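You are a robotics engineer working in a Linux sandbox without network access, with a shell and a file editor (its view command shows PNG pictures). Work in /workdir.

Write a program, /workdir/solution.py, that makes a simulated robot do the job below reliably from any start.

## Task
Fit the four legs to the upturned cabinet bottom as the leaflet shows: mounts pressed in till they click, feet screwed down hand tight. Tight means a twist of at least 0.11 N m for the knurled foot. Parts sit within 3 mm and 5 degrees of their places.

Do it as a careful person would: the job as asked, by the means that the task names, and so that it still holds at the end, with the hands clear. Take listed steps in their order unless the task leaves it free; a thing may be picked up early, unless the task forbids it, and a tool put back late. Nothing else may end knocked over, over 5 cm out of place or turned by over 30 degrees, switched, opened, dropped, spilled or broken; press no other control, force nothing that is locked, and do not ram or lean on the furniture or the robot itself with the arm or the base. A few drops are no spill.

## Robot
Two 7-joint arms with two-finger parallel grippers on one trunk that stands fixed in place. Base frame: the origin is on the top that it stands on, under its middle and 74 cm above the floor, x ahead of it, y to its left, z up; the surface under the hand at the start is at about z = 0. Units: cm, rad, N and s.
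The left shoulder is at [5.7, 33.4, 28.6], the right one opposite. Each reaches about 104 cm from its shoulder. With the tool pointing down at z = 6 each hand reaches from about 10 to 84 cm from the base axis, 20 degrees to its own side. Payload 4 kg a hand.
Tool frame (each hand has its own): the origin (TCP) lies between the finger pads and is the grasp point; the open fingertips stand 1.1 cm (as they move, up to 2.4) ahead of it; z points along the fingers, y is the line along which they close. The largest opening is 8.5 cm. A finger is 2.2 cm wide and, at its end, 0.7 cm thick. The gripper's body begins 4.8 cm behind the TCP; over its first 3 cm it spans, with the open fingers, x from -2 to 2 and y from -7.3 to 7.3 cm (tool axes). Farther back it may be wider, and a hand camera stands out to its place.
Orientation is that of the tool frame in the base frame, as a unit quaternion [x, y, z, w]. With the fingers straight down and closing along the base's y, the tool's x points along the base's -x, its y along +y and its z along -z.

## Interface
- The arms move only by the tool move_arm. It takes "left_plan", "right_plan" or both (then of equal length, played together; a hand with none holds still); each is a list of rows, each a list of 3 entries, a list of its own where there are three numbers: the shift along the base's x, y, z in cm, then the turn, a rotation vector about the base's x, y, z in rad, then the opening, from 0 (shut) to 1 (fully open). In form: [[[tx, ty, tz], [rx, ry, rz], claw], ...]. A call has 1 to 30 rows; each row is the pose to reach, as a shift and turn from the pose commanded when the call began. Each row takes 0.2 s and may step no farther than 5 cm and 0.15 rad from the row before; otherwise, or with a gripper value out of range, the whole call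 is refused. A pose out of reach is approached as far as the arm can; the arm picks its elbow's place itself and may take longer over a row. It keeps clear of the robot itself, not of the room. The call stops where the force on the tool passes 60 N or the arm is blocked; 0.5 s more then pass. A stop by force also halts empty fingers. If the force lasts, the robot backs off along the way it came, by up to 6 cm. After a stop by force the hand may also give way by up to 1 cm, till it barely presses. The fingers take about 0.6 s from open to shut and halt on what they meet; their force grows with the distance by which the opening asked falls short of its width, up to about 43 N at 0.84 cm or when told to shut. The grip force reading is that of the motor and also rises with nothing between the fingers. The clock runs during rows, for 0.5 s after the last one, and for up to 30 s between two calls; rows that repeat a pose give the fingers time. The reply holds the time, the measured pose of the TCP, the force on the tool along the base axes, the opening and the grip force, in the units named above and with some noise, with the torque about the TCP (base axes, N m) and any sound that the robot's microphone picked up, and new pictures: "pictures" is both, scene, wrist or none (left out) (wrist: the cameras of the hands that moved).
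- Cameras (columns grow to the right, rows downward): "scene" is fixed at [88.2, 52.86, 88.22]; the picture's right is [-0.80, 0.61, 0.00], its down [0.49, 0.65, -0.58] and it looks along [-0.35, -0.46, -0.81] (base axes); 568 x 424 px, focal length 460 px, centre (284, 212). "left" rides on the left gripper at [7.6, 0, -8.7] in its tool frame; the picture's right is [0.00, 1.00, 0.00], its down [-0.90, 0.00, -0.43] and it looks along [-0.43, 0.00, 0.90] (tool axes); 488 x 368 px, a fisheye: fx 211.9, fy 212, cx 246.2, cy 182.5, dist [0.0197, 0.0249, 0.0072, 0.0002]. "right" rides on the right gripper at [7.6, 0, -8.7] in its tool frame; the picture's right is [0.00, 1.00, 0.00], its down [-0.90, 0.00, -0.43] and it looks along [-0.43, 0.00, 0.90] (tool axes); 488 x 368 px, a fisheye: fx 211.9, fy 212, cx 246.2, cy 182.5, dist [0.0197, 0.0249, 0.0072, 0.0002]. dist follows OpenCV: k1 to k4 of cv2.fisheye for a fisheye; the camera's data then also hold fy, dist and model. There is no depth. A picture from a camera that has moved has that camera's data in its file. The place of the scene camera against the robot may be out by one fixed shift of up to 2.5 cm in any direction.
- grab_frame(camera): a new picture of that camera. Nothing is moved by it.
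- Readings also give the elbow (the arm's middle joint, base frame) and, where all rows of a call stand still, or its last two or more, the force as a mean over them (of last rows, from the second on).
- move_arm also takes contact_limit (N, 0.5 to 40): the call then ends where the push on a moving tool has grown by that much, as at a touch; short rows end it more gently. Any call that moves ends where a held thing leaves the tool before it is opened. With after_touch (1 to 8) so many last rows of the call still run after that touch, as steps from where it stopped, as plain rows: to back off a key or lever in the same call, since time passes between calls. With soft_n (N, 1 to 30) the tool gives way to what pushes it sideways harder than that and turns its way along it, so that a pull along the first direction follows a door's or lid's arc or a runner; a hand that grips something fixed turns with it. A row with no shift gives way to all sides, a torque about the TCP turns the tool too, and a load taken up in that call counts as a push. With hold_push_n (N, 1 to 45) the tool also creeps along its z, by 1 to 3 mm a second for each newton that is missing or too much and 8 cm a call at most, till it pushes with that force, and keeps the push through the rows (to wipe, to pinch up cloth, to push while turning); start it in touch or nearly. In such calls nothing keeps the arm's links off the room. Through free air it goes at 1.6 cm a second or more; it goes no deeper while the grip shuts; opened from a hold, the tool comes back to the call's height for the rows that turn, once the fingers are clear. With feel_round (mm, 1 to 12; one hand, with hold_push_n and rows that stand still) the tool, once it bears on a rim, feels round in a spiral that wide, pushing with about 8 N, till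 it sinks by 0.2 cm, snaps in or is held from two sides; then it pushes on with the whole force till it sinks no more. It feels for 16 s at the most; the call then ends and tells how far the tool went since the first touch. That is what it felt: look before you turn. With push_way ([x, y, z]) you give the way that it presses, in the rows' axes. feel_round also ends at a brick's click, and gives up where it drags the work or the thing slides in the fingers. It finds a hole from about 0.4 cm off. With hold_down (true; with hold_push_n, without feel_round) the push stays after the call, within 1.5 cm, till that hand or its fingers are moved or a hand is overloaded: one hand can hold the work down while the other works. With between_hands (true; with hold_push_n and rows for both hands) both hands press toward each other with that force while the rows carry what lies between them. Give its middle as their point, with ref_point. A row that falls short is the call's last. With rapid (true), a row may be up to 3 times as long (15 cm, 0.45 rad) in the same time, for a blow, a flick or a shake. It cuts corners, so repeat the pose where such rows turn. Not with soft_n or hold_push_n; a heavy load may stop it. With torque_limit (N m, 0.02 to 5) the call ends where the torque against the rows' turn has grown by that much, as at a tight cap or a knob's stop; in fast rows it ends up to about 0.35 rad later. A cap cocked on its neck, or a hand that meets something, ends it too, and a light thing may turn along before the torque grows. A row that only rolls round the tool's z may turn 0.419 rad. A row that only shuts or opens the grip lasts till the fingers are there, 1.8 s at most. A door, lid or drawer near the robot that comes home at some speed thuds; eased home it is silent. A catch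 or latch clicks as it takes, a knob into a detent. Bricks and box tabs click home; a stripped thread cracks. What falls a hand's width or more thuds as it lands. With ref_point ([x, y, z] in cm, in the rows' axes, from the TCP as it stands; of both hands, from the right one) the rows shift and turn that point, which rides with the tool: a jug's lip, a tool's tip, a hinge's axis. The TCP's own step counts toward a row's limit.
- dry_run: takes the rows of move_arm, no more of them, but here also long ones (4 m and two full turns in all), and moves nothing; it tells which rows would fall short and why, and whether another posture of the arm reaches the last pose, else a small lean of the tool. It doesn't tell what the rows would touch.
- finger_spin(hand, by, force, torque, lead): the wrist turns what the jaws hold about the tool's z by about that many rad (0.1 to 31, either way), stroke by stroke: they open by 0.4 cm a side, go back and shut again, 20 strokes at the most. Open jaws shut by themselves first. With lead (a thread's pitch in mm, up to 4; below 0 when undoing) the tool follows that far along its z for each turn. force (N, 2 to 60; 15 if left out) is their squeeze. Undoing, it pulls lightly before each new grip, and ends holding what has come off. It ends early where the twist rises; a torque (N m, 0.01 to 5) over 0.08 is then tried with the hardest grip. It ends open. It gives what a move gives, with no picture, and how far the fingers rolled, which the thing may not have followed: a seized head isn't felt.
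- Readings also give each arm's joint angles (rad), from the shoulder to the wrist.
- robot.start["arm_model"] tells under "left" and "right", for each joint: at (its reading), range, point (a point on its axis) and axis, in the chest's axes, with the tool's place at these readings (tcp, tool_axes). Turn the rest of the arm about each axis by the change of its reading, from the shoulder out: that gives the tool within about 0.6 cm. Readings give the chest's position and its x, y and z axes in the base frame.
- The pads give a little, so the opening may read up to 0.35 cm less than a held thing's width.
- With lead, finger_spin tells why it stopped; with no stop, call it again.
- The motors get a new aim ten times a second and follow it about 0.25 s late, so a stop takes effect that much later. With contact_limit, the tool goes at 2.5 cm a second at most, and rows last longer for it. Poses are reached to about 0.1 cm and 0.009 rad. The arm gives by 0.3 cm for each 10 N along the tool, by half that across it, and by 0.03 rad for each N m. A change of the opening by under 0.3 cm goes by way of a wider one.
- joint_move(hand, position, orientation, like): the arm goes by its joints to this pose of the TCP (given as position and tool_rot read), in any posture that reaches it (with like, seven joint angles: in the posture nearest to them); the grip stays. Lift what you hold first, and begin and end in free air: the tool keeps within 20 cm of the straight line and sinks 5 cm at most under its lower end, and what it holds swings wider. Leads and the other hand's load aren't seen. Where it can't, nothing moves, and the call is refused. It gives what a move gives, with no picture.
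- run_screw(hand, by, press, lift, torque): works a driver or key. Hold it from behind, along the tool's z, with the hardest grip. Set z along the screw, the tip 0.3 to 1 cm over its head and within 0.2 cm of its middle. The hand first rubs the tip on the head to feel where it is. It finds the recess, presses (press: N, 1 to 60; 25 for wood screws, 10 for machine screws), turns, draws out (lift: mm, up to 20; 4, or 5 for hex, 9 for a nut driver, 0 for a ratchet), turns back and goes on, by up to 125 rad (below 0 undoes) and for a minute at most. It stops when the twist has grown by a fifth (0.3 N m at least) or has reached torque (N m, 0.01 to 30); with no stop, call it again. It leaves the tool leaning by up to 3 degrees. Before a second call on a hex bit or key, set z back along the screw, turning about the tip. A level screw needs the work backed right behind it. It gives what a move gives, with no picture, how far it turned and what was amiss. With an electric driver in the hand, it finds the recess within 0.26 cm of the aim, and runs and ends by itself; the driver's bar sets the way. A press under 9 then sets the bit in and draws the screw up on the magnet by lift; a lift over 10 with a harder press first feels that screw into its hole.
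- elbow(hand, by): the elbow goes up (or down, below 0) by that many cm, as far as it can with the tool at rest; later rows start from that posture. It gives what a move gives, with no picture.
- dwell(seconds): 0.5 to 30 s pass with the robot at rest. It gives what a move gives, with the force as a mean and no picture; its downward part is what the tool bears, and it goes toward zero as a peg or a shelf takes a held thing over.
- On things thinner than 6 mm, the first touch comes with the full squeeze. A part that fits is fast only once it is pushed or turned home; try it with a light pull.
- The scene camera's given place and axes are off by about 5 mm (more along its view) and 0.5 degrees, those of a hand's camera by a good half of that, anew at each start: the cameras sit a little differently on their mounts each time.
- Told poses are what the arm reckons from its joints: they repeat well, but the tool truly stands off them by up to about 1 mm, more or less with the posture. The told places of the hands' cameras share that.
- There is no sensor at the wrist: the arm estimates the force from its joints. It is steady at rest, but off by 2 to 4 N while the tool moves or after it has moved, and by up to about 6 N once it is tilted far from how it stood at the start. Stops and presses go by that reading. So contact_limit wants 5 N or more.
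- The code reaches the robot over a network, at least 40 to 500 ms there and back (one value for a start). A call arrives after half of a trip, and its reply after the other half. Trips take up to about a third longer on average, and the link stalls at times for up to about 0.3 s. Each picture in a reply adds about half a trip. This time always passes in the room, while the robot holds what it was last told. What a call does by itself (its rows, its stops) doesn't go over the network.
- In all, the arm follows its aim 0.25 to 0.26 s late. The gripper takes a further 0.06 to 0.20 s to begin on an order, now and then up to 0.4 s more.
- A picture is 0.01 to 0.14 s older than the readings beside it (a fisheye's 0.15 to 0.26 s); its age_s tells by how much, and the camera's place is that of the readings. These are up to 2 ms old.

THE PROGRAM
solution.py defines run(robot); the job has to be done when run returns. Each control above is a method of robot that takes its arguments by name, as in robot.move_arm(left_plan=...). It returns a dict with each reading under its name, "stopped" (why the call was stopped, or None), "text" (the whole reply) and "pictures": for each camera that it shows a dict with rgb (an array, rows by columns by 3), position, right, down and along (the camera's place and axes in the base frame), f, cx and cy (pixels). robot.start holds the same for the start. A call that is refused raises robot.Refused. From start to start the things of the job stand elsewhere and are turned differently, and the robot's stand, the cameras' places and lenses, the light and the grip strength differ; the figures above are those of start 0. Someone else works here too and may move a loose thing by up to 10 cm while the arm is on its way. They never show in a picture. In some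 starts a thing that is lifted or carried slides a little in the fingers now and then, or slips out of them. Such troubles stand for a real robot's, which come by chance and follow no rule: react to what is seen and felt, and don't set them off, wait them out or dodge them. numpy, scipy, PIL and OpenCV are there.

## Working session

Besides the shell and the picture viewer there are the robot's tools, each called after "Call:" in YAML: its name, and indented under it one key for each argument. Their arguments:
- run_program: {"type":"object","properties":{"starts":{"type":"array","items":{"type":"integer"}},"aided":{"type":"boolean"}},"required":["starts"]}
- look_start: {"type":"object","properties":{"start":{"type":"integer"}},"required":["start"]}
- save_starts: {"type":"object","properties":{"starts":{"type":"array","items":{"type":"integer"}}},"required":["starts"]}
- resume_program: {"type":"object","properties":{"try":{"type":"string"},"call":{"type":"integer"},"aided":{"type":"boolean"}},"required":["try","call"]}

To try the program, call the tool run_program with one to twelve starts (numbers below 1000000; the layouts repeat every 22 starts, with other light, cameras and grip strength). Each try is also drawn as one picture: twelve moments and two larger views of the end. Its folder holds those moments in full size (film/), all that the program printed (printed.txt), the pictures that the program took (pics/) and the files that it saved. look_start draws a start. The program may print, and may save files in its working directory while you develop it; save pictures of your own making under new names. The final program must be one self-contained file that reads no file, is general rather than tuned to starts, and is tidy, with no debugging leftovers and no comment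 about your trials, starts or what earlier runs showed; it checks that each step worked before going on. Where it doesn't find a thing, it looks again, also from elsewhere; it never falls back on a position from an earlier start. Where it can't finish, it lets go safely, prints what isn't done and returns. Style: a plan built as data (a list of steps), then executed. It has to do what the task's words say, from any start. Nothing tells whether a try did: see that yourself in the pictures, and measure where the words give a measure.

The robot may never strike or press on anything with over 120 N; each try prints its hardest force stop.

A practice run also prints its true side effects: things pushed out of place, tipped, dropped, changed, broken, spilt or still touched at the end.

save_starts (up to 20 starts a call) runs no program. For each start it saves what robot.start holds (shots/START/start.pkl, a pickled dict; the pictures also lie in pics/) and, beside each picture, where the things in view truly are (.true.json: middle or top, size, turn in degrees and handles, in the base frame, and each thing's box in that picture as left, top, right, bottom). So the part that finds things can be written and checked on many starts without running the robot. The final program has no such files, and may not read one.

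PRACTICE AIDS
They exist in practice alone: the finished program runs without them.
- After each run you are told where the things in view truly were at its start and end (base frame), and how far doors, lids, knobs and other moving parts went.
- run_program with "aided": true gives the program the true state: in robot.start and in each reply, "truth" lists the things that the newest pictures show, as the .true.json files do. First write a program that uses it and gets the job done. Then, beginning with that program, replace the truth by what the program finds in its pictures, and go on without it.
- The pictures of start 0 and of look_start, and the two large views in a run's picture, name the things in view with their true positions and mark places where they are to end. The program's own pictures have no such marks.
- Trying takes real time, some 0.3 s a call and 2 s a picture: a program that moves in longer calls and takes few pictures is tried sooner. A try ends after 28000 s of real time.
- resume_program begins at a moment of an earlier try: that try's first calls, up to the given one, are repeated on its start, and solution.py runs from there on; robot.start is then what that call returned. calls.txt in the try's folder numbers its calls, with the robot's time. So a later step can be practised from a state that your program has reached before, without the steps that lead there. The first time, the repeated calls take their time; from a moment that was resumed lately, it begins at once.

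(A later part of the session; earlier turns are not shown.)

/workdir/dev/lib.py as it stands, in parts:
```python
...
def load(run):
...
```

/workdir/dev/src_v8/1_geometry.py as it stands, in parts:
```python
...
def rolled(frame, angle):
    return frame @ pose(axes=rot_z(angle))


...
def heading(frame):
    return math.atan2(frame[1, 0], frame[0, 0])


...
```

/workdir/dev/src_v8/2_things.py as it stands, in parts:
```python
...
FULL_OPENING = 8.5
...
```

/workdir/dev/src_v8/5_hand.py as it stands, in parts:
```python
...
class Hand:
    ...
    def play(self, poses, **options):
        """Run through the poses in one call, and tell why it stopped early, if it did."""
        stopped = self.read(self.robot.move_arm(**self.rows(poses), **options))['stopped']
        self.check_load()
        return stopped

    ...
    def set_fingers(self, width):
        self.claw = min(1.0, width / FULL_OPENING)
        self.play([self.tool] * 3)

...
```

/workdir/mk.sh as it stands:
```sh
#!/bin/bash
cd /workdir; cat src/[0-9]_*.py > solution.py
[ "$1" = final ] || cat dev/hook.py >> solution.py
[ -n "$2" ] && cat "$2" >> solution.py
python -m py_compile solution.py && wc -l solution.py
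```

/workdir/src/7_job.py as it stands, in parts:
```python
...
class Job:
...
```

```bash
cd /workdir && grep -n -A45 "PICK left 1 direct foot" runs/033_start432/log.txt | sed 's/ \+/ /g' | grep -v TWIST | cut -c1-330; tail -30 runs/033_start432/log.txt | sed 's/ \+/ /g' | cut -c1-330
```

```text
158: 814.8 #383 PICK left 1 direct foot [45.2 22.06 2.86] yaw 19.7 tilt 1.0 | err [ 0.1 0.06 -0.04] yaw 0.0 tilt 1.0
159- 819.8 #386 move_arm {'contact_limit': 10} [45.16, 22.06, 5.27] F [0.5, 0.0, 1.8] Mz 0.09 op 6.88 []
160- 823.9 #388 move_arm {'contact_limit': 20} [45.13, 22.03, 9.26] F [0.3, 1.1, -0.2] Mz -0.01 op 5.35 []
161- 823.9 #388 picked lean 1 turn 3.0 op 5.35 load [ 0. -0. 2.36] pitch 0 q [0.344, 0.524, 0.091, 1.958, -0.054, 0.654, -0.038]
162- 823.9 #389 CARRY foot [[45.2, 22.1, 5.0], [45.2, 22.1, 5.7], [48.1, 22.1, 5.7], [45.3, -0.3, 5.7]]
163- 829.3 #391 v66 load moved 0.07 [ 0. -0. 7.] op 5.35 q 0.89 foot [45.24 -0.24 7.63] yaw 7.4 tilt 0.2 | err [0.04 0.06 0.03] yaw 0.0 tilt -0.8
164- 829.3 #391 CARRY foot [[45.2, -0.2, 5.7], [45.2, -0.3, 14.7], [51.6, 12.6, 14.7]]
165- 834.0 #393 v67 load moved 0.04 [-0. 0. 5.] op 5.35 q 0.88 foot [51.62 12.6 16.53] yaw 12.7 tilt 0.1 | err [0.02 0. 0.03] yaw -0.0 tilt -0.9
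166- 834.0 #393 v67 base q 0.81 leg [57.19 9.22 7.38] yaw -0.1 tilt 0.0 | err [-0.01 0.02 -0.12] yaw -0.1 tilt 0.0
167- 841.5 #398 move_arm {'contact_limit': 8} [57.33, 9.15, 15.15] F [-0.5, -0.1, 1.7] Mz 0.19 op 5.35 ["stopped in row 9 (left hand): the force on the tool changed by as much as was asked; the commanded pose now lies on the row's line, as far along as the tool got"]
168- 841.5 #398 PRESSED foot proud 0.14 True
169- 846.6 #402 INPLACE True q 0.85 off [ 0.04 -0.02 0.1 ] foot [57.23 9.2 12.72] yaw 12.9 tilt 1.1 | err [ 0.03 -0. 0.02] yaw -0.0 tilt 1.1
170- 846.6 #402 SCREW_DOWN
171- 849.5 #405 INPLACE True q 0.19 off [-0.03 -0. 0.08] foot [57.16 9.22 12.7 ] yaw 13.4 tilt 0.6 | err [-0.04 0.02 0. ] yaw 0.0 tilt 0.6
172- 915.1 #410 finger_spin {'hand': 'left', 'by': 28, 'force': 5, 'torque': 0.06, 'lead': 4.0} [57.19, 9.16, 14.27] F [0.3, 0.4, 0.9] Mz 0.06 op 6.53 ['fingers rolled: 15.533', 'strokes: 6']
173- 966.8 #411 finger_spin {'hand': 'left', 'by': 28, 'force': 5, 'torque': 0.06, 'lead': 4.0} [57.05, 9.06, 13.79] F [-0.3, -0.5, 0.2] Mz 0.08 op 6.53 ['fingers rolled: 8.762', 'strokes: 5', 'stopped: the twist at the wrist rose to the torque asked for']
1251.7 #574 dry ['left : row 1, 2, 10, 11 (row 1: joint 6, 7 at its end ; short by 9.6 cm and 0.0 rad; another posture of the arm reaches the last pose)'] q [-0.019, 1.503, -2.056, 1.297, 1.674, 2.049, 3.063]
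1251.7 #575 dry ['left : row 1, 2, 9, 10 (row 1: joint 6, 7 at its end ; short by 9.6 cm and 0.0 rad; another posture of the arm reaches the last pose)'] q [-0.019, 1.503, -2.056, 1.297, 1.674, 2.049, 3.063]
1251.7 #575 TROUBLE the left hand has no clear way q 0.19 v69
1251.7 #575 RECOVER
1251.7 #575 SURVEY
1251.7 #576 dry ['left : row 1, 2 (row 1: joint 6, 7 at its end ; short by 9.6 cm and 0.0 rad; another posture of the arm reaches the last pose)'] q [-0.019, 1.503, -2.056, 1.297, 1.674, 2.049, 3.063]
1251.7 #577 dry ['left : row 1, 2 (row 1: joint 6, 7 at its end ; short by 9.6 cm and 0.0 rad; another posture of the arm reaches the last pose)'] q [-0.019, 1.503, -2.056, 1.297, 1.674, 2.049, 3.063]
1251.7 #578 dry ['left : row 1, 2, 10, 11 (row 1: joint 6, 7 at its end ; short by 9.6 cm and 0.0 rad; another posture of the arm reaches the last pose)'] q [-0.019, 1.503, -2.056, 1.297, 1.674, 2.049, 3.063]
1251.7 #579 dry ['left : row 1, 2, 9, 10 (row 1: joint 6, 7 at its end ; short by 9.6 cm and 0.0 rad; another posture of the arm reaches the last pose)'] q [-0.019, 1.503, -2.056, 1.297, 1.674, 2.049, 3.063]
1251.7 #579 TROUBLE the left hand has no clear way q 0.19 v69
1251.7 #579 RECOVER
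1251.7 #579 SURVEY
1251.7 #580 dry ['left : row 1, 2 (row 1: joint 6, 7 at its end ; short by 9.6 cm and 0.0 rad; another posture of the arm reaches the last pose)'] q [-0.019, 1.503, -2.056, 1.297, 1.674, 2.049, 3.063]
1251.7 #581 dry ['left : row 1, 2 (row 1: joint 6, 7 at its end ; short by 9.6 cm and 0.0 rad; another posture of the arm reaches the last pose)'] q [-0.019, 1.503, -2.056, 1.297, 1.674, 2.049, 3.063]
1251.7 #582 dry ['left : row 1, 2, 10, 11 (row 1: joint 6, 7 at its end ; short by 9.6 cm and 0.0 rad; another posture of the arm reaches the last pose)'] q [-0.019, 1.503, -2.056, 1.297, 1.674, 2.049, 3.063]
1251.7 #583 dry ['left : row 1, 2, 9, 10 (row 1: joint 6, 7 at its end ; short by 9.6 cm and 0.0 rad; another posture of the arm reaches the last pose)'] q [-0.019, 1.503, -2.056, 1.297, 1.674, 2.049, 3.063]
1251.7 #583 TROUBLE the left hand has no clear way q 0.19 v69
1251.7 #583 RECOVER
1251.7 #583 SURVEY
1251.7 #584 dry ['left : row 1, 2 (row 1: joint 6, 7 at its end ; short by 9.6 cm and 0.0 rad; another posture of the arm reaches the last pose)'] q [-0.019, 1.503, -2.056, 1.297, 1.674, 2.049, 3.063]
1251.7 #585 dry ['left : row 1, 2 (row 1: joint 6, 7 at its end ; short by 9.6 cm and 0.0 rad; another posture of the arm reaches the last pose)'] q [-0.019, 1.503, -2.056, 1.297, 1.674, 2.049, 3.063]
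1251.7 #586 dry ['left : row 1, 2, 10, 11 (row 1: joint 6, 7 at its end ; short by 9.6 cm and 0.0 rad; another posture of the arm reaches the last pose)'] q [-0.019, 1.503, -2.056, 1.297, 1.674, 2.049, 3.063]
1251.7 #587 dry ['left : row 1, 2, 9, 10 (row 1: joint 6, 7 at its end ; short by 9.6 cm and 0.0 rad; another posture of the arm reaches the last pose)'] q [-0.019, 1.503, -2.056, 1.297, 1.674, 2.049, 3.063]
1251.7 #587 TROUBLE the left hand has no clear way q 0.19 v69
1251.7 #588 dry ['left : row 1, 2 (row 1: joint 6, 7 at its end ; short by 9.6 cm and 0.0 rad; another posture of the arm reaches the last pose)'] q [-0.019, 1.503, -2.056, 1.297, 1.674, 2.049, 3.063]
1251.7 #589 dry ['left : row 1, 2 (row 1: joint 6, 7 at its end ; short by 9.6 cm and 0.0 rad; another posture of the arm reaches the last pose)'] q [-0.019, 1.503, -2.056, 1.297, 1.674, 2.049, 3.063]
1251.7 #590 dry ['left : row 1, 2, 10, 11 (row 1: joint 6, 7 at its end ; short by 9.6 cm and 0.0 rad; another posture of the arm reaches the last pose)'] q [-0.019, 1.503, -2.056, 1.297, 1.674, 2.049, 3.063]
1251.7 #591 dry ['left : row 1, 2, 9, 10 (row 1: joint 6, 7 at its end ; short by 9.6 cm and 0.0 rad; another posture of the arm reaches the last pose)'] q [-0.019, 1.503, -2.056, 1.297, 1.674, 2.049, 3.063]
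1251.7 #591 TROUBLE the left hand has no clear way q 0.19 v69
1251.7 #591 END real 1340 cpu 52
```

View /workdir/runs/033_start432/film.png

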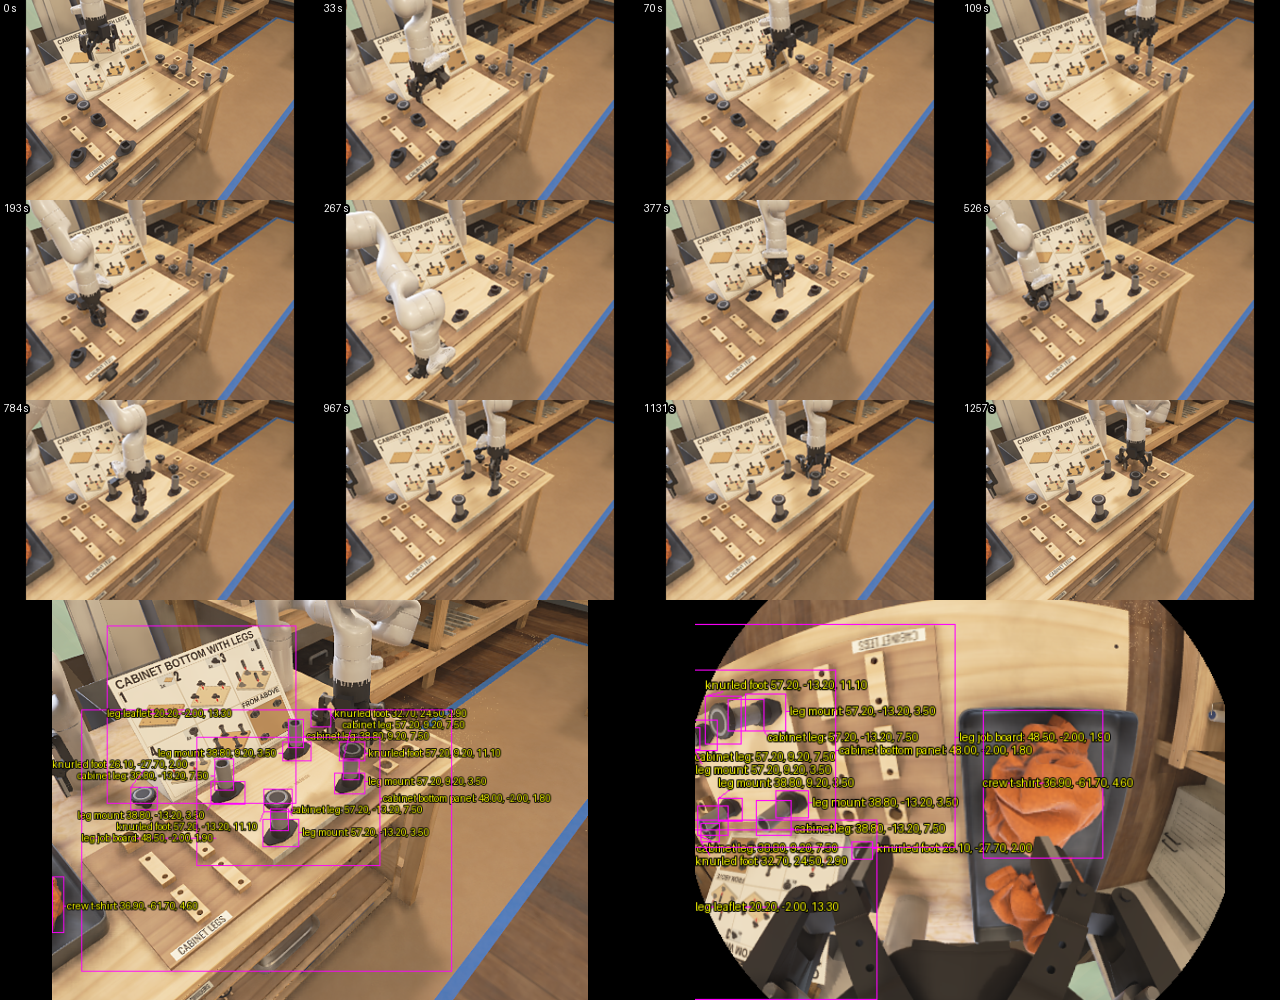

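```bash
cd /workdir && cat > dev/t26.py <<'EOF'
import pickle, sys
Q = pickle.load(open(sys.argv[1] + '/joints.pkl', 'rb'))
a, b, step = map(int, sys.argv[2:5])
for r in [r for r in Q if a <= r[0] <= b][::step]: print(r[0], r[1], r[2], r[4], r[5])
EOF
python dev/t26.py runs/033_start432 400 415 1; python dev/t26.py runs/033_start432 416 530 6; grep -n -B6 -A8 "fell short" runs/033_start432/log.txt | sed 's/ \+/ /g' | cut -c1-300; python - <<'EOF'
import pickle
s=pickle.load(open('/workdir/shots/0/start.pkl','rb'))
print(s['arm_model']['left']['range'], s['arm_model']['right']['range'])
EOF
```

```text
400 left [57.3, 9.17, 20.17] [0.44, 0.691, 0.021, 1.201, -0.021, 1.253, 0.108] [30.51, 22.1, 61.0]
401 left [57.27, 9.13, 22.16] [0.44, 0.675, 0.021, 1.162, -0.019, 1.307, 0.106] [30.0, 22.32, 61.39]
402 left [57.28, 9.14, 22.12] [0.44, 0.677, 0.021, 1.162, -0.019, 1.307, 0.106] [30.09, 22.3, 61.38]
404 left [57.21, 9.29, 20.01] [0.419, 0.686, -0.028, 1.215, 0.023, 1.237, 0.29] [30.6, 22.7, 61.19]
405 left [57.22, 9.29, 20.03] [0.419, 0.686, -0.028, 1.216, 0.023, 1.237, 0.29] [30.51, 22.7, 61.19]
406 left [57.13, 9.23, 17.02] [0.419, 0.712, -0.03, 1.269, 0.024, 1.159, 0.286] [31.31, 22.32, 60.49]
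407 left [57.18, 9.2, 15.03] [0.41, 0.737, -0.037, 1.29, 0.021, 1.117, 0.298] [32.08, 22.2, 59.81]
408 left [57.13, 9.19, 15.11] [0.419, 0.733, -0.03, 1.293, 0.026, 1.114, 0.284] [31.89, 22.1, 59.89]
409 left [57.16, 9.2, 15.0] [0.419, 0.733, -0.03, 1.295, 0.026, 1.112, 0.284] [32.0, 22.01, 59.8]
410 left [57.19, 9.16, 14.27] [0.045, 0.885, -0.81, 1.295, 0.654, 1.218, 2.826] [38.3, 32.31, 55.6]
411 left [57.05, 9.06, 13.79] [0.14, 0.813, -0.586, 1.326, 0.483, 1.119, 1.892] [36.08, 29.4, 57.7]
412 left [57.05, 9.05, 13.82] [0.14, 0.813, -0.586, 1.326, 0.483, 1.117, 1.894] [36.08, 29.4, 57.7]
413 left [57.07, 9.07, 13.82] [0.136, 0.815, -0.593, 1.328, 0.49, 1.119, 1.922] [36.2, 29.49, 57.69]
414 left [57.07, 9.07, 13.82] [0.136, 0.815, -0.593, 1.328, 0.49, 1.119, 1.922] [36.2, 29.49, 57.69]
415 left [57.07, 9.07, 13.84] [0.136, 0.815, -0.595, 1.328, 0.49, 1.119, 1.922] [36.2, 29.49, 57.69]
416 left [57.06, 9.09, 13.84] [0.131, 0.817, -0.602, 1.328, 0.494, 1.119, 1.944] [36.2, 29.69, 57.7]
422 left [57.04, 9.11, 13.85] [0.126, 0.822, -0.618, 1.323, 0.506, 1.131, 2.005] [36.39, 29.8, 57.51]
428 left [57.04, 9.12, 13.81] [0.115, 0.826, -0.634, 1.326, 0.518, 1.129, 2.065] [36.5, 30.12, 57.41]
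434 left [57.08, 9.11, 13.85] [0.106, 0.829, -0.651, 1.328, 0.531, 1.129, 2.121] [36.72, 30.39, 57.3]
440 left [57.06, 9.15, 13.85] [0.105, 0.834, -0.661, 1.325, 0.546, 1.141, 2.175] [36.79, 30.4, 57.19]
446 left [57.06, 9.16, 13.79] [0.096, 0.838, -0.679, 1.328, 0.559, 1.14, 2.234] [36.9, 30.7, 57.0]
452 left [57.09, 9.12, 13.85] [0.089, 0.845, -0.696, 1.323, 0.569, 1.15, 2.297] [37.1, 30.9, 56.81]
458 left [57.08, 9.13, 13.82] [0.08, 0.846, -0.71, 1.326, 0.581, 1.148, 2.349] [37.19, 31.21, 56.81]
464 left [57.07, 9.13, 13.86] [0.075, 0.853, -0.724, 1.323, 0.593, 1.159, 2.41] [37.41, 31.31, 56.6]
470 left [57.07, 9.11, 13.85] [0.07, 0.855, -0.738, 1.328, 0.609, 1.157, 2.463] [37.39, 31.5, 56.49]
476 left [57.1, 9.1, 13.84] [0.063, 0.86, -0.754, 1.326, 0.62, 1.162, 2.522] [37.6, 31.7, 56.4]
482 left [57.13, 9.09, 13.83] [0.058, 0.867, -0.77, 1.323, 0.632, 1.171, 2.585] [37.78, 31.89, 56.11]
488 left [57.11, 9.11, 13.86] [0.051, 0.871, -0.784, 1.325, 0.644, 1.173, 2.641] [37.89, 32.09, 55.99]
494 left [57.08, 9.12, 13.83] [0.047, 0.878, -0.798, 1.321, 0.656, 1.185, 2.7] [38.09, 32.18, 55.79]
500 left [57.08, 9.14, 13.82] [0.038, 0.883, -0.813, 1.323, 0.667, 1.185, 2.761] [38.19, 32.5, 55.71]
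506 left [57.08, 9.09, 13.85] [0.033, 0.885, -0.827, 1.326, 0.681, 1.189, 2.817] [38.28, 32.69, 55.6]
512 left [57.1, 9.07, 13.83] [0.03, 0.892, -0.841, 1.323, 0.693, 1.197, 2.878] [38.5, 32.8, 55.39]
518 left [57.12, 9.07, 13.82] [0.028, 0.895, -0.853, 1.325, 0.707, 1.201, 2.932] [38.61, 32.89, 55.2]
524 left [57.06, 9.04, 13.83] [0.017, 0.902, -0.871, 1.325, 0.716, 1.204, 2.993] [38.71, 33.21, 55.11]
530 left [57.07, 9.13, 13.8] [0.014, 0.906, -0.881, 1.325, 0.728, 1.211, 3.047] [38.78, 33.31, 54.9]
219-1226.3 #549 TWIST 0.13 True
220-1232.2 #552 TWIST 0.14 True
221-1237.8 #555 TWIST 0.16 True
222-1243.2 #558 TWIST 0.23 True
223-1248.8 #561 TWIST 0.10 True
224-1251.7 #563 move_arm {} [56.83, 9.06, 16.28] F [-1.3, -1.1, -0.6] Mz -0.01 op 8.0 ['left hand out of reach, approached as far as the arm can: row 3 (row 3: joint 6, 7 at its end (1 is at the shoulder); short by 1.3 cm and 0.0 rad)']
225:1251.7 #563 TROUBLE the left arm fell short q 0.19 v69
226-1251.7 #563 RECOVER
227-1251.7 #563 SURVEY
228-1251.7 #564 dry ['left : row 1, 2 (row 1: joint 6, 7 at its end ; short by 9.6 cm and 0.0 rad; another posture of the arm reaches the last pose)'] q [-0.019, 1.503, -2.056, 1.297, 1.674, 2.049, 3.063]
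229-1251.7 #565 dry ['left : row 1, 2 (row 1: joint 6, 7 at its end ; short by 9.6 cm and 0.0 rad; another posture of the arm reaches the last pose)'] q [-0.019, 1.503, -2.056, 1.297, 1.674, 2.049, 3.063]
230-1251.7 #566 dry ['left : row 1, 2, 10, 11 (row 1: joint 6, 7 at its end ; short by 9.6 cm and 0.0 rad; another posture of the arm reaches the last pose)'] q [-0.019, 1.503, -2.056, 1.297, 1.674, 2.049, 3.063]
231-1251.7 #567 dry ['left : row 1, 2, 9, 10 (row 1: joint 6, 7 at its end ; short by 9.6 cm and 0.0 rad; another posture of the arm reaches the last pose)'] q [-0.019, 1.503, -2.056, 1.297, 1.674, 2.049, 3.063]
232-1251.7 #567 TROUBLE the left hand has no clear way q 0.19 v69
233-1251.7 #567 RECOVER
[[-3.05433, 3.05433], [-2.19911, 2.19911], [-3.05433, 3.05433], [0.03491, 2.53073], [-3.05433, 3.05433], [-2.04204, 2.04204], [-3.05433, 3.05433]] [[-3.05433, 3.05433], [-2.19911, 2.19911], [-3.05433, 3.05433], [0.03491, 2.53073], [-3.05433, 3.05433], [-2.04204, 2.04204], [-3.05433, 3.05433]]
```

```bash
cd /workdir && cat dev/x4.py; python dev/t26.py runs/033_start432 290 372 8;  python dev/t26.py runs/033_start432 530 564 3; OMP_NUM_THREADS=1 python dev/t13.py 033 | cut -c1-420; grep TWIST runs/033_start432/log.txt | awk '{printf "%s ", $4}'; grep -n "SCREW_DOWN" -B3 -A2 runs/033_start432/log.txt | cut -c1-200
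```

```text
def run(robot):
    job = Job(robot); h = job.hands[1]; h.claw = 0
    print(h.tool[:3, 3], h.joints)
    up = shifted(h.tool, 10 * UP); h.move(up)
    goal = pose([55.74, -7.7, 22], rot([-0.11, -0.4, 0]) @ rot_z(-0.26) @ DOWN)
    P = h.path([h.tool, goal], 30, 0.9)
    rows = h.rows(P)['left_plan']
    print(robot.dry_run(left_plan=rows)['text'][:300])
    last = np.zeros(3)
    for r in rows:
        v = np.array(r[1]); w = v - 2 * math.pi * unit(v)
        last = min((v, w), key=lambda x: np.linalg.norm(x - last)); r[1] = last.tolist()
    print(np.round([r[1] for r in rows], 2))
    print(robot.dry_run(left_plan=rows)['text'][:300])
    h.move(goal); print(h.tool[:3, 3], h.joints)
290 right [51.59, -16.37, 18.92] [-0.127, 0.661, -0.798, 1.532, 0.496, 1.161, -0.241] [31.2, -37.01, 62.08]
299 right [57.26, -13.19, 20.01] [-0.03, 0.787, -0.803, 1.264, 0.557, 1.309, -0.086] [35.4, -34.6, 58.6]
307 right [57.13, -13.26, 13.97] [0.545, 0.709, 0.309, 1.408, -0.227, 1.04, -1.484] [29.8, -19.21, 60.4]
315 right [57.16, -13.26, 14.0] [0.56, 0.71, 0.335, 1.407, -0.244, 1.045, -1.566] [29.71, -18.79, 60.3]
323 right [57.16, -13.22, 13.98] [0.576, 0.71, 0.36, 1.414, -0.264, 1.042, -1.649] [29.51, -18.5, 60.34]
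331 right [57.14, -13.25, 14.02] [0.586, 0.712, 0.379, 1.414, -0.276, 1.044, -1.712] [29.41, -18.2, 60.31]
339 right [57.12, -13.24, 13.97] [0.602, 0.719, 0.407, 1.41, -0.293, 1.054, -1.801] [29.3, -17.71, 60.1]
347 right [57.15, -13.25, 14.03] [0.613, 0.723, 0.428, 1.408, -0.311, 1.059, -1.873] [29.31, -17.4, 59.99]
355 right [57.17, -13.25, 14.03] [0.623, 0.724, 0.447, 1.41, -0.326, 1.061, -1.937] [29.1, -17.12, 59.9]
363 right [57.14, -13.26, 14.01] [0.637, 0.723, 0.471, 1.421, -0.347, 1.054, -2.021] [28.88, -16.8, 59.91]
371 right [57.17, -13.23, 14.02] [0.651, 0.731, 0.496, 1.412, -0.36, 1.068, -2.1] [28.91, -16.29, 59.7]
530 left [57.07, 9.13, 13.8] [0.014, 0.906, -0.881, 1.325, 0.728, 1.211, 3.047] [38.78, 33.31, 54.9]
533 left [57.1, 9.14, 13.82] [-0.002, 0.923, -0.925, 1.323, 0.761, 1.23, 3.063] [39.3, 33.81, 54.39]
536 left [57.07, 9.12, 13.83] [-0.023, 0.953, -0.991, 1.319, 0.815, 1.264, 3.067] [40.03, 34.59, 53.39]
539 left [57.1, 9.1, 13.83] [-0.045, 0.988, -1.07, 1.319, 0.885, 1.302, 3.056] [40.69, 35.4, 52.22]
542 left [57.14, 9.09, 13.86] [-0.058, 1.018, -1.127, 1.314, 0.934, 1.339, 3.065] [41.4, 36.0, 51.21]
545 left [57.12, 9.08, 13.8] [-0.079, 1.063, -1.216, 1.316, 1.009, 1.389, 3.058] [42.3, 36.8, 49.61]
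548 left [57.09, 9.06, 13.83] [-0.089, 1.1, -1.288, 1.318, 1.07, 1.433, 3.06] [42.99, 37.3, 48.21]
551 left [57.09, 9.1, 13.84] [-0.103, 1.155, -1.386, 1.314, 1.148, 1.499, 3.063] [43.9, 38.0, 46.1]
554 left [57.1, 9.11, 13.82] [-0.11, 1.225, -1.503, 1.314, 1.246, 1.585, 3.058] [45.02, 38.4, 43.42]
557 left [57.11, 9.11, 13.84] [-0.106, 1.311, -1.641, 1.314, 1.361, 1.693, 3.06] [46.11, 38.49, 40.0]
560 left [57.04, 9.09, 13.82] [-0.061, 1.477, -1.918, 1.321, 1.595, 1.923, 3.054] [47.7, 37.0, 33.1]
563 left [56.83, 9.06, 16.28] [-0.019, 1.503, -2.056, 1.297, 1.674, 2.049, 3.063] [47.89, 35.29, 32.0]
033_start414 foot turned   -2.0 leg   3.0 rel   -5.0  z 12.70 11.10 rolled 24.56 (-33) [0.04, 0.13, 0.23, 0.11, 0.08, 0.17, 0.11, 0.34, 0.14, 0.23, 0.27, 0.22, 0.22, 0.11, 0.14, 0.23]
033_start414 foot turned    2.0 leg   2.0 rel    0.0  z 12.70 11.10 rolled 24.30 (-48) [0.01, 0.23, 0.18, 0.18, -0.03, 0.12, 0.14, 0.29, 0.15, 0.08, 0.21, 0.17, 0.12, 0.14, 0.16, 0.13, 0.12, 0.34, 0.16, 0.15, 0.25, 0.19, 0.26, 0.29]
033_start414 foot turned    2.0 leg   2.0 rel    0.0  z 12.70 11.10 rolled 24.63 (-29) [-0.01, 0.0, 0.2, 0.21, 0.09, 0.1, -0.07, 0.24, 0.19, 0.13, 0.19, 0.09, 0.24, 0.18, 0.2, 0.23, 0.02, 0.21, 0.1, 0.16, 0.1, 0.17, 0.14, 0.01, 0.16, 0.21, 0.21, 0.28, 0.29, 0.19, 0.27, 0.22]
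033_start414 foot turned    2.0 leg   3.0 rel   -1.0  z 12.70 11.10 rolled 24.82 (-18) [-0.03, 0.2, 0.16, 0.13, 0.11, 0.2, 0.13, 0.21, 0.25, 0.12, 0.11, 0.27, 0.04, 0.17, 0.18, 0.13, 0.15, 0.23, 0.26, 0.33, 0.23, 0.38]
033_start419 foot turned    2.0 leg   3.0 rel   -1.0  z 12.70 11.10 rolled 24.82 (-18) [0.04, 0.09, 0.14, 0.3, 0.25, 0.17, 0.17, 0.2, 0.24, 0.09, 0.23, 0.2, 0.17]
033_start419 foot turned    3.0 leg   2.0 rel    1.0  z 12.70 11.10 rolled 24.80 (-19) [0.01, 0.05, 0.16, 0.1, 0.2, 0.19, 0.16, 0.06, 0.21, 0.18, 0.23, 0.21, 0.2, 0.18, 0.14, 0.16, 0.18, 0.18, 0.17, 0.15, 0.31, 0.2, 0.28, 0.25]
033_start419 foot turned    3.0 leg   3.0 rel    0.0  z 12.70 11.10 rolled 24.45 (-39) [-0.03, 0.14, 0.11, 0.13, 0.17, 0.1, 0.18, 0.2, 0.14, 0.22, 0.19, 0.12, 0.1, 0.22, 0.18, 0.25, 0.18, 0.2, 0.16, 0.19, 0.23, 0.28, 0.19]
033_start419 foot turned    2.0 leg   2.0 rel    0.0  z 12.70 11.10 rolled 24.82 (-18) [0.01, 0.13, 0.16, 0.2, 0.17, 0.16, 0.11, 0.17, 0.14, 0.19, 0.21, 0.16, 0.14, 0.2, 0.01, 0.18, 0.15, 0.21, 0.16, 0.2, 0.18, 0.17, 0.3, 0.32, 0.19]
033_start430 foot turned    2.0 leg   2.0 rel    0.0  z 12.70 11.10 rolled 24.82 (-18) [0.05, 0.06, 0.25, 0.18, 0.25, 0.18, 0.07, 0.24, 0.2, 0.17, 0.17, 0.15, 0.18, 0.17, 0.24, 0.13, 0.24, 0.24, 0.18, 0.12, 0.25, 0.28]
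033_start430 foot turned    3.0 leg   4.0 rel   -1.0  z 12.70 11.10 rolled 24.80 (-19) [0.0, 0.14, 0.31, 0.25, 0.08, 0.06, 0.24, 0.16, 0.11, 0.24, 0.16, 0.25, 0.17, 0.31, 0.24, -0.08, 0.14, 0.31, 0.07, 0.22, 0.37]
033_start430 foot turned    0.0 leg   2.0 rel   -2.0  z 12.70 11.10 rolled 24.63 (-29) [0.04, 0.18, 0.15, 0.18, 0.07, 0.24, 0.2, 0.15, 0.16, 0.29, 0.17, 0.12, 0.24, 0.21, 0.16, 0.24, 0.12, 0.18, 0.26, 0.23, 0.22, 0.2]
033_start430 foot turned    0.0 leg   2.0 rel   -2.0  z 12.70 11.10 rolled 24.66 (-27) [0.03, -0.03, -0.02, 0.08, 0.25, 0.15, 0.19, 0.26, 0.17, 0.18, 0.18, 0.13, 0.07, 0.17, 0.09, 0.19, 0.16, 0.12, 0.15, 0.0, 0.11, 0.14, 0.18, 0.14, 0.28, 0.08, 0.18, 0.29, -0.12, 0.28, 0.32, 0.18]
033_start431 foot turned   -3.0 leg   2.0 rel   -5.0  z 12.70 11.10 rolled 24.82 (-18) [-0.02, 0.08, 0.17, 0.13, 0.14, 0.16, 0.12, 0.11, 0.1, -0.03, 0.18, 0.06, -0.02, 0.02, 0.16, 0.12, 0.18, 0.16, 0.13, 0.18, 0.17, 0.06, 0.19, 0.14, 0.09, -0.01, -0.01, 0.21, -0.03, 0.05, 0.1, -0.01, 0.12, 0.18, 0.1, -0.02, 0.11, 0.18, 0.09, 0.08, 0.25, 0.1, 0.2, 0.16, 0.13, 0.08, 0.18, 0.11, 0.18, 0.15]
033_start431 foot turned    1.0 leg   3.0 rel   -2.0  z 12.70 11.10 rolled 24.80 (-19) [0.02, 0.07, 0.24, 0.2, 0.19, 0.21, 0.08, 0.14, 0.27, 0.1, 0.22, 0.18, 0.2, 0.15, 0.34, 0.23, 0.22]
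033_start431 foot turned    3.0 leg   2.0 rel    1.0  z 12.70 11.10 rolled 24.89 (-14) [-0.03, 0.14, 0.15, 0.16, 0.19, 0.2, 0.21, 0.17, 0.19, 0.16, 0.13, 0.1, 0.1, 0.13, 0.19, 0.23, 0.27, 0.13, 0.23, 0.28, 0.21, 0.21, 0.23]
033_start431 foot turned    2.0 leg   2.0 rel    0.0  z 12.70 11.10 rolled 24.66 (-27) [0.01, 0.01, 0.15, 0.11, 0.03, 0.17, 0.26, 0.08, 0.16, 0.11, 0.16, 0.2, 0.3, 0.11, 0.15, 0.14, 0.24, 0.13, 0.34, 0.23]
033_start432 foot turned    3.0 leg   3.0 rel    0.0  z 12.70 11.10 rolled 24.56 (-33) [-0.02, 0.17, 0.15, 0.18, 0.24, 0.21, 0.2, 0.07, 0.12, 0.27, 0.16, 0.18, 0.17, 0.15, 0.13, 0.19, 0.19, 0.15, 0.24, 0.17, 0.27, 0.33, 0.18]
033_start433 foot turned   -3.0 leg   2.0 rel   -5.0  z 12.70 11.10 rolled 24.82 (-18) [-0.01, 0.16, 0.2, 0.21, 0.15, 0.26, 0.25, 0.23, 0.2, 0.18, 0.23]
033_start433 foot turned    2.0 leg   2.0 rel    0.0  z 12.70 11.10 rolled 24.30 (-48) [-0.02, 0.08, 0.14, 0.05, 0.21, 0.16, 0.08, 0.1, 0.18, 0.16, 0.19, 0.1, 0.2, 0.14, 0.21, 0.19, 0.23, 0.15, 0.13, 0.16, 0.22, 0.21, 0.18, 0.28, 0.19, 0.23, 0.24, 0.07, 0.25]
033_start433 foot turned   -1.0 leg   2.0 rel   -3.0  z 12.70 11.10 rolled 24.91 (-13) [0.06, 0.14, 0.16, 0.27, 0.35, 0.26, 0.14, -0.01, 0.21, 0.25, 0.22, 0.2]
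033_start433 foot turned    0.0 leg   2.0 rel   -2.0  z 12.70 11.10 rolled 24.82 (-18) [0.01, 0.16, 0.17, 0.1, 0.24, 0.2, 0.19, 0.19, 0.17, 0.24, 0.23, 0.18, 0.17, 0.22]
-0.02 0.17 0.15 0.18 0.24 0.21 0.20 0.07 0.12 0.27 0.16 0.18 0.17 0.15 0.13 0.19 0.19 0.15 0.24 0.17 0.27 0.33 0.18 -0.01 0.16 0.08 0.15 0.09 0.15 0.17 0.15 0.22 0.17 0.17 0.11 0.19 0.16 0.28 0.15 0.23 0.13 -0.05 0.09 0.17 0.11 0.19 0.08 0.06 0.15 0.09 0.14 0.19 0.00 0.15 0.16 0.01 0.09 -0.10 0.10 0.16 0.12 0.20 0.08 0.15 0.11 0.20 0.21 0.09 0.13 0.14 0.16 0.23 0.10 127- 544.8 #293      move_arm {'contact_limit': 8} [57.24, -13.16, 15.15] F [-0.5, -0.7, 1.1] Mz 0.08 op 5.35 ["stopped in row 10 (right hand): the force on the tool changed by as much as was asked; t
128- 544.8 #293   PRESSED foot proud 0.20 True
129- 549.9 #297   INPLACE True q 0.83 off [-0.06 -0.04  0.15] foot [ 57.21 -13.27  12.78] yaw 25.2 tilt 0.8 | err [ 0.01 -0.07  0.08] yaw -0.0 tilt 0.8
130: 549.9 #297 SCREW_DOWN
131- 552.7 #300   INPLACE True q 0.84 off [-0.04 -0.03  0.2 ] foot [ 57.23 -13.26  12.83] yaw 25.2 tilt 0.9 | err [ 0.03 -0.06  0.13] yaw -0.0 tilt 0.9
132- 619.5 #305      finger_spin {'hand': 'right', 'by': 28, 'force': 5, 'torque': 0.06, 'lead': 4.0} [57.16, -13.21, 14.31] F [-0.2, -0.3, 0.7] Mz -0.04 op 6.53 ['fingers rolled: 16.232', 'strokes: 6
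--
167- 841.5 #398      move_arm {'contact_limit': 8} [57.33, 9.15, 15.15] F [-0.5, -0.1, 1.7] Mz 0.19 op 5.35 ["stopped in row 9 (left hand): the force on the tool changed by as much as was asked; the c
168- 841.5 #398   PRESSED foot proud 0.14 True
169- 846.6 #402   INPLACE True q 0.85 off [ 0.04 -0.02  0.1 ] foot [57.23  9.2  12.72] yaw 12.9 tilt 1.1 | err [ 0.03 -0.    0.02] yaw -0.0 tilt 1.1
170: 846.6 #402 SCREW_DOWN
171- 849.5 #405   INPLACE True q 0.19 off [-0.03 -0.    0.08] foot [57.16  9.22 12.7 ] yaw 13.4 tilt 0.6 | err [-0.04  0.02  0.  ] yaw 0.0 tilt 0.6
172- 915.1 #410      finger_spin {'hand': 'left', 'by': 28, 'force': 5, 'torque': 0.06, 'lead': 4.0} [57.19, 9.16, 14.27] F [0.3, 0.4, 0.9] Mz 0.06 op 6.53 ['fingers rolled: 15.533', 'strokes: 6']
```

```bash
cd /workdir && grep -n -E "SCREW_DOWN|finger_spin|INPLACE|TWIST" runs/033_start431/log.txt | sed 's/ \+/ /g' | awk '/SCREW_DOWN/{n++} n==1' | cut -c1-220 | sed -n '1,8p;50,58p'
cat > dev/x5.py <<'EOF'

def run(robot):
    job = Job(robot); h = min(job.hands, key=lambda h: h.tool[2, 3])
    h.claw = h.width / FULL_OPENING
    def truth():
        h.play([h.tool], pictures='wrist'); T = h.reply['truth']; p = h.tool[:2, 3]
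        return [min([t for t in T if t['name'] == n], key=lambda t: np.linalg.norm(np.array(t['centre'][:2]) - p), default={}).get('yaw') for n in ('knurled foot', 'cabinet leg', 'leg mount')]
    h.latched = True
    for stroke, count in ((0.033, 8), (0.042, 8), (0.05, 6)):
        for k in range(count):
            h.set_fingers(0); w = h.width; a = truth(); t0 = h.twist; y0 = heading(h.tool)
            h.play([rolled(h.tool, stroke * min(1, row / 6)) for row in range(1, 10)])
            loaded = h.twist; y1 = heading(h.tool); b = truth(); l2 = h.twist
            h.set_fingers(h.width + 1); free = h.twist; y2 = heading(h.tool); c = truth()
            print(stroke, 'w', w, a, b, c, 'grip %.2f loaded %.2f %.2f free %.2f' % (t0, loaded, l2, free), 'yaw %.2f %.2f %.2f' % tuple(np.degrees([y0, y1, y2])), h.latched)
            if not h.latched: return
EOF
./mk.sh final dev/x5.py
```

```text
122: 508.5 #280 SCREW_DOWN
123: 511.2 #283 INPLACE True q 0.89 off [-0.04 -0.06 0.1 ] foot [ 62.17 -13.31 12.72] yaw -104.1 tilt 0.6 | err [-0.03 -0.11 0.02] yaw -0.0 tilt 0.6
124: 575.3 #286 finger_spin {'hand': 'right', 'by': 28, 'force': 5, 'torque': 0.06, 'lead': 4.0} [62.19, -13.23, 14.24] F [0.5, -0.7, -1.3] Mz 0.07 op 6.6 ['fingers rolled: 16.057', 'strokes: 6']
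125: 626.5 #287 finger_spin {'hand': 'right', 'by': 28, 'force': 5, 'torque': 0.06, 'lead': 4.0} [62.01, -13.17, 13.99] F [-1.2, -1.5, -1.3] Mz -0.14 op 6.72 ['fingers rolled: 8.762', 'strokes: 5', 'stopped: the twist at
126: 631.9 #290 TWIST -0.02 True
127: 637.9 #293 TWIST 0.08 True
128: 643.8 #296 TWIST 0.17 True
129: 649.3 #299 TWIST 0.13 True
171: 884.2 #425 TWIST 0.08 True
172: 890.0 #428 TWIST 0.18 True
173: 895.5 #431 TWIST 0.11 True
174: 901.2 #434 TWIST 0.18 True
175: 906.6 #437 TWIST 0.15 True
176: 911.6 #441 INPLACE True q 0.93 off [-0.06 0.03 -1.46] foot [ 62.15 -13.22 11.15] yaw -103.9 tilt 0.9 | err [-0.05 -0.02 0.05] yaw 0.0 tilt 0.9
188: 953.3 #464 INPLACE True q 0.87 off [-0.03 0.03 0.11] foot [62.14 9.16 12.73] yaw 9.2 tilt 0.8 | err [-0.06 -0.04 0.03] yaw 0.0 tilt 0.8
1557 solution.py
```

Call:
resume_program:
  try: "runs/033_start431"
  call: 377
  aided: true

```text
start 431: the program ran to its end; ended at 964 s after 120 calls; force stops 0; side effects: none; picture: runs/034_start431/film.png
truly, at the start (base frame, cm): cabinet leg middle [44.4, 39.3, 5.2], turned 59.0 degrees; cabinet leg middle [72.3, 4.6, 4.3], turned 105.0 degrees; cabinet leg middle [69.3, 28.2, 5.2], turned 52.0 degrees; cabinet leg middle [62.9, 39.7, 5.2], turned -118.0 degrees; leg mount middle [62.7, -27.0, 3.1], turned 180.0 degrees; leg mount middle [70.3, -39.2, 2.4], turned 23.0 degrees; leg mount middle [50.9, -27.0, 3.1], turned 180.0 degrees; leg mount middle [54.6, -34.8, 3.0], turned -24.0 degrees; knurled foot middle [43.3, -43.3, 2.9], turned -60.0 degrees; knurled foot middle [30.7, -37.2, 2.0], turned -66.0 degrees; knurled foot middle [50.4, 21.4, 2.9], turned 92.0 degrees; knurled foot middle [34.6, 33.3, 1.9], turned -132.0 degrees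; cabinet bottom panel middle [53.0, -2.0, 1.8], turned 90.0 degrees; leg job board middle [53.5, -2.0, 1.9], turned 90.0 degrees; leg leaflet middle [21.3, -4.2, 13.3], turned 89.0 degrees
truly, at the end (base frame, cm): cabinet leg middle [43.8, -13.2, 7.5], turned 0.0 degrees; cabinet leg middle [62.2, -13.2, 7.5], turned -3.0 degrees; cabinet leg middle [62.2, 9.2, 7.5], turned -1.0 degrees; cabinet leg middle [43.8, 9.2, 7.5], turned 180.0 degrees; leg mount middle [62.2, -13.2, 3.5], turned 89.0 degrees; leg mount middle [43.8, 9.2, 3.5], turned 90.0 degrees; leg mount middle [62.2, 9.2, 3.5], turned 90.0 degrees; leg mount middle [43.8, -13.2, 3.5], turned -90.0 degrees; knurled foot middle [62.2, -13.2, 11.1], turned 25.0 degrees; knurled foot middle [30.7, -37.2, 2.0], turned -66.0 degrees; knurled foot middle [50.4, 21.4, 2.9], turned 92.0 degrees; knurled foot middle [34.7, 33.5, 1.9], turned -134.0 degrees; cabinet bottom panel middle [53.0, -2.0, 1.8], turned 90.0 degrees; leg job board middle [53.5, -2.0, 1.9], turned 90.0 degrees; leg leaflet middle [21.3, -4.2, 13.3], turned 89.0 degrees
-3.0, 90.0] [35.0, -2.0, 90.0] grip -0.01 loaded 0.08 0.09 free 0.02 yaw -133.95 -135.44 -135.95 True
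0.033 w 5.32 [35.0, -2.0, 90.0] [33.0, -3.0, 90.0] [34.0, -2.0, 90.0] grip 0.06 loaded 0.21 0.22 free 0.06 yaw -135.95 -137.18 -137.69 True
0.033 w 5.36 [34.0, -2.0, 90.0] [33.0, -3.0, 90.0] [34.0, -2.0, 90.0] grip 0.06 loaded 0.26 0.26 free 0.14 yaw -137.69 -139.14 -139.65 True
0.033 w 5.36 [34.0, -2.0, 90.0] [33.0, -3.0, 90.0] [34.0, -2.0, 90.0] grip 0.02 loaded 0.04 0.06 free -0.18 yaw -139.65 -140.99 -141.46 True
0.033 w 5.36 [34.0, -2.0, 90.0] [33.0, -3.0, 90.0] [34.0, -2.0, 90.0] grip -0.18 loaded -0.05 -0.05 free -0.10 yaw -141.46 -142.91 -143.38 True
0.033 w 5.4 [34.0, -2.0, 90.0] [33.0, -3.0, 90.0] [34.0, -2.0, 90.0] grip -0.13 loaded 0.12 0.13 free -0.06 yaw -143.38 -144.83 -145.30 True
0.042 w 5.4 [34.0, -2.0, 90.0] [32.0, -3.0, 90.0] [33.0, -2.0, 90.0] grip -0.08 loaded 0.00 0.01 free -0.17 yaw -145.30 -147.23 -147.70 True
0.042 w 5.4 [33.0, -2.0, 90.0] [32.0, -3.0, 90.0] [33.0, -2.0, 90.0] grip -0.18 loaded -0.01 -0.02 free -0.18 yaw -147.70 -149.51 -149.98 True
0.042 w 5.4 [33.0, -2.0, 90.0] [30.0, -3.0, 90.0] [32.0, -2.0, 90.0] grip -0.20 loaded 0.00 -0.01 free -0.14 yaw -149.98 -152.35 -152.35 True
0.042 w 5.4 [32.0, -2.0, 90.0] [29.0, -3.0, 90.0] [31.0, -2.0, 90.0] grip -0.13 loaded 0.10 0.10 free 0.03 yaw -152.35 -154.46 -155.04 True
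0.042 w 5.36 [31.0, -2.0, 90.0] [29.0, -3.0, 90.0] [30.0, -2.0, 90.0] grip 0.07 loaded 0.18 0.18 free -0.01 yaw -155.04 -156.93 -157.40 True
0.042 w 5.36 [30.0, -2.0, 90.0] [29.0, -3.0, 90.0] [30.0, -2.0, 90.0] grip -0.02 loaded 0.21 0.21 free -0.06 yaw -157.40 -159.27 -159.85 True
0.042 w 5.32 [30.0, -2.0, 90.0] [29.0, -3.0, 90.0] [30.0, -2.0, 90.0] grip 0.05 loaded 0.27 0.27 free 0.09 yaw -159.83 -161.70 -162.17 True
0.042 w 5.28 [30.0, -2.0, 90.0] [28.0, -3.0, 90.0] [29.0, -2.0, 90.0] grip 0.10 loaded 0.18 0.16 free 0.01 yaw -162.17 -164.26 -164.26 True
0.05 w 5.24 [30.0, -2.0, 90.0] [27.0, -3.0, 90.0] [29.0, -2.0, 90.0] grip 0.03 loaded 0.22 0.23 free 0.02 yaw -164.26 -166.79 -167.26 True
0.05 w 5.24 [29.0, -2.0, 90.0] [26.0, -3.0, 90.0] [27.0, -2.0, 90.0] grip -0.04 loaded 0.08 0.07 free -0.17 yaw -167.26 -169.79 -170.36 True
0.05 w 5.28 [27.0, -2.0, 90.0] [25.0, -4.0, 90.0] [26.0, -2.0, 90.0] grip -0.06 loaded 0.18 0.18 free -0.12 yaw -170.36 -172.55 -173.01 True
0.05 w 5.32 [26.0, -2.0, 90.0] [24.0, -4.0, 90.0] [25.0, -3.0, 89.0] grip -0.16 loaded 0.33 0.33 free -0.02 yaw -173.01 -174.96 -175.99 False
```

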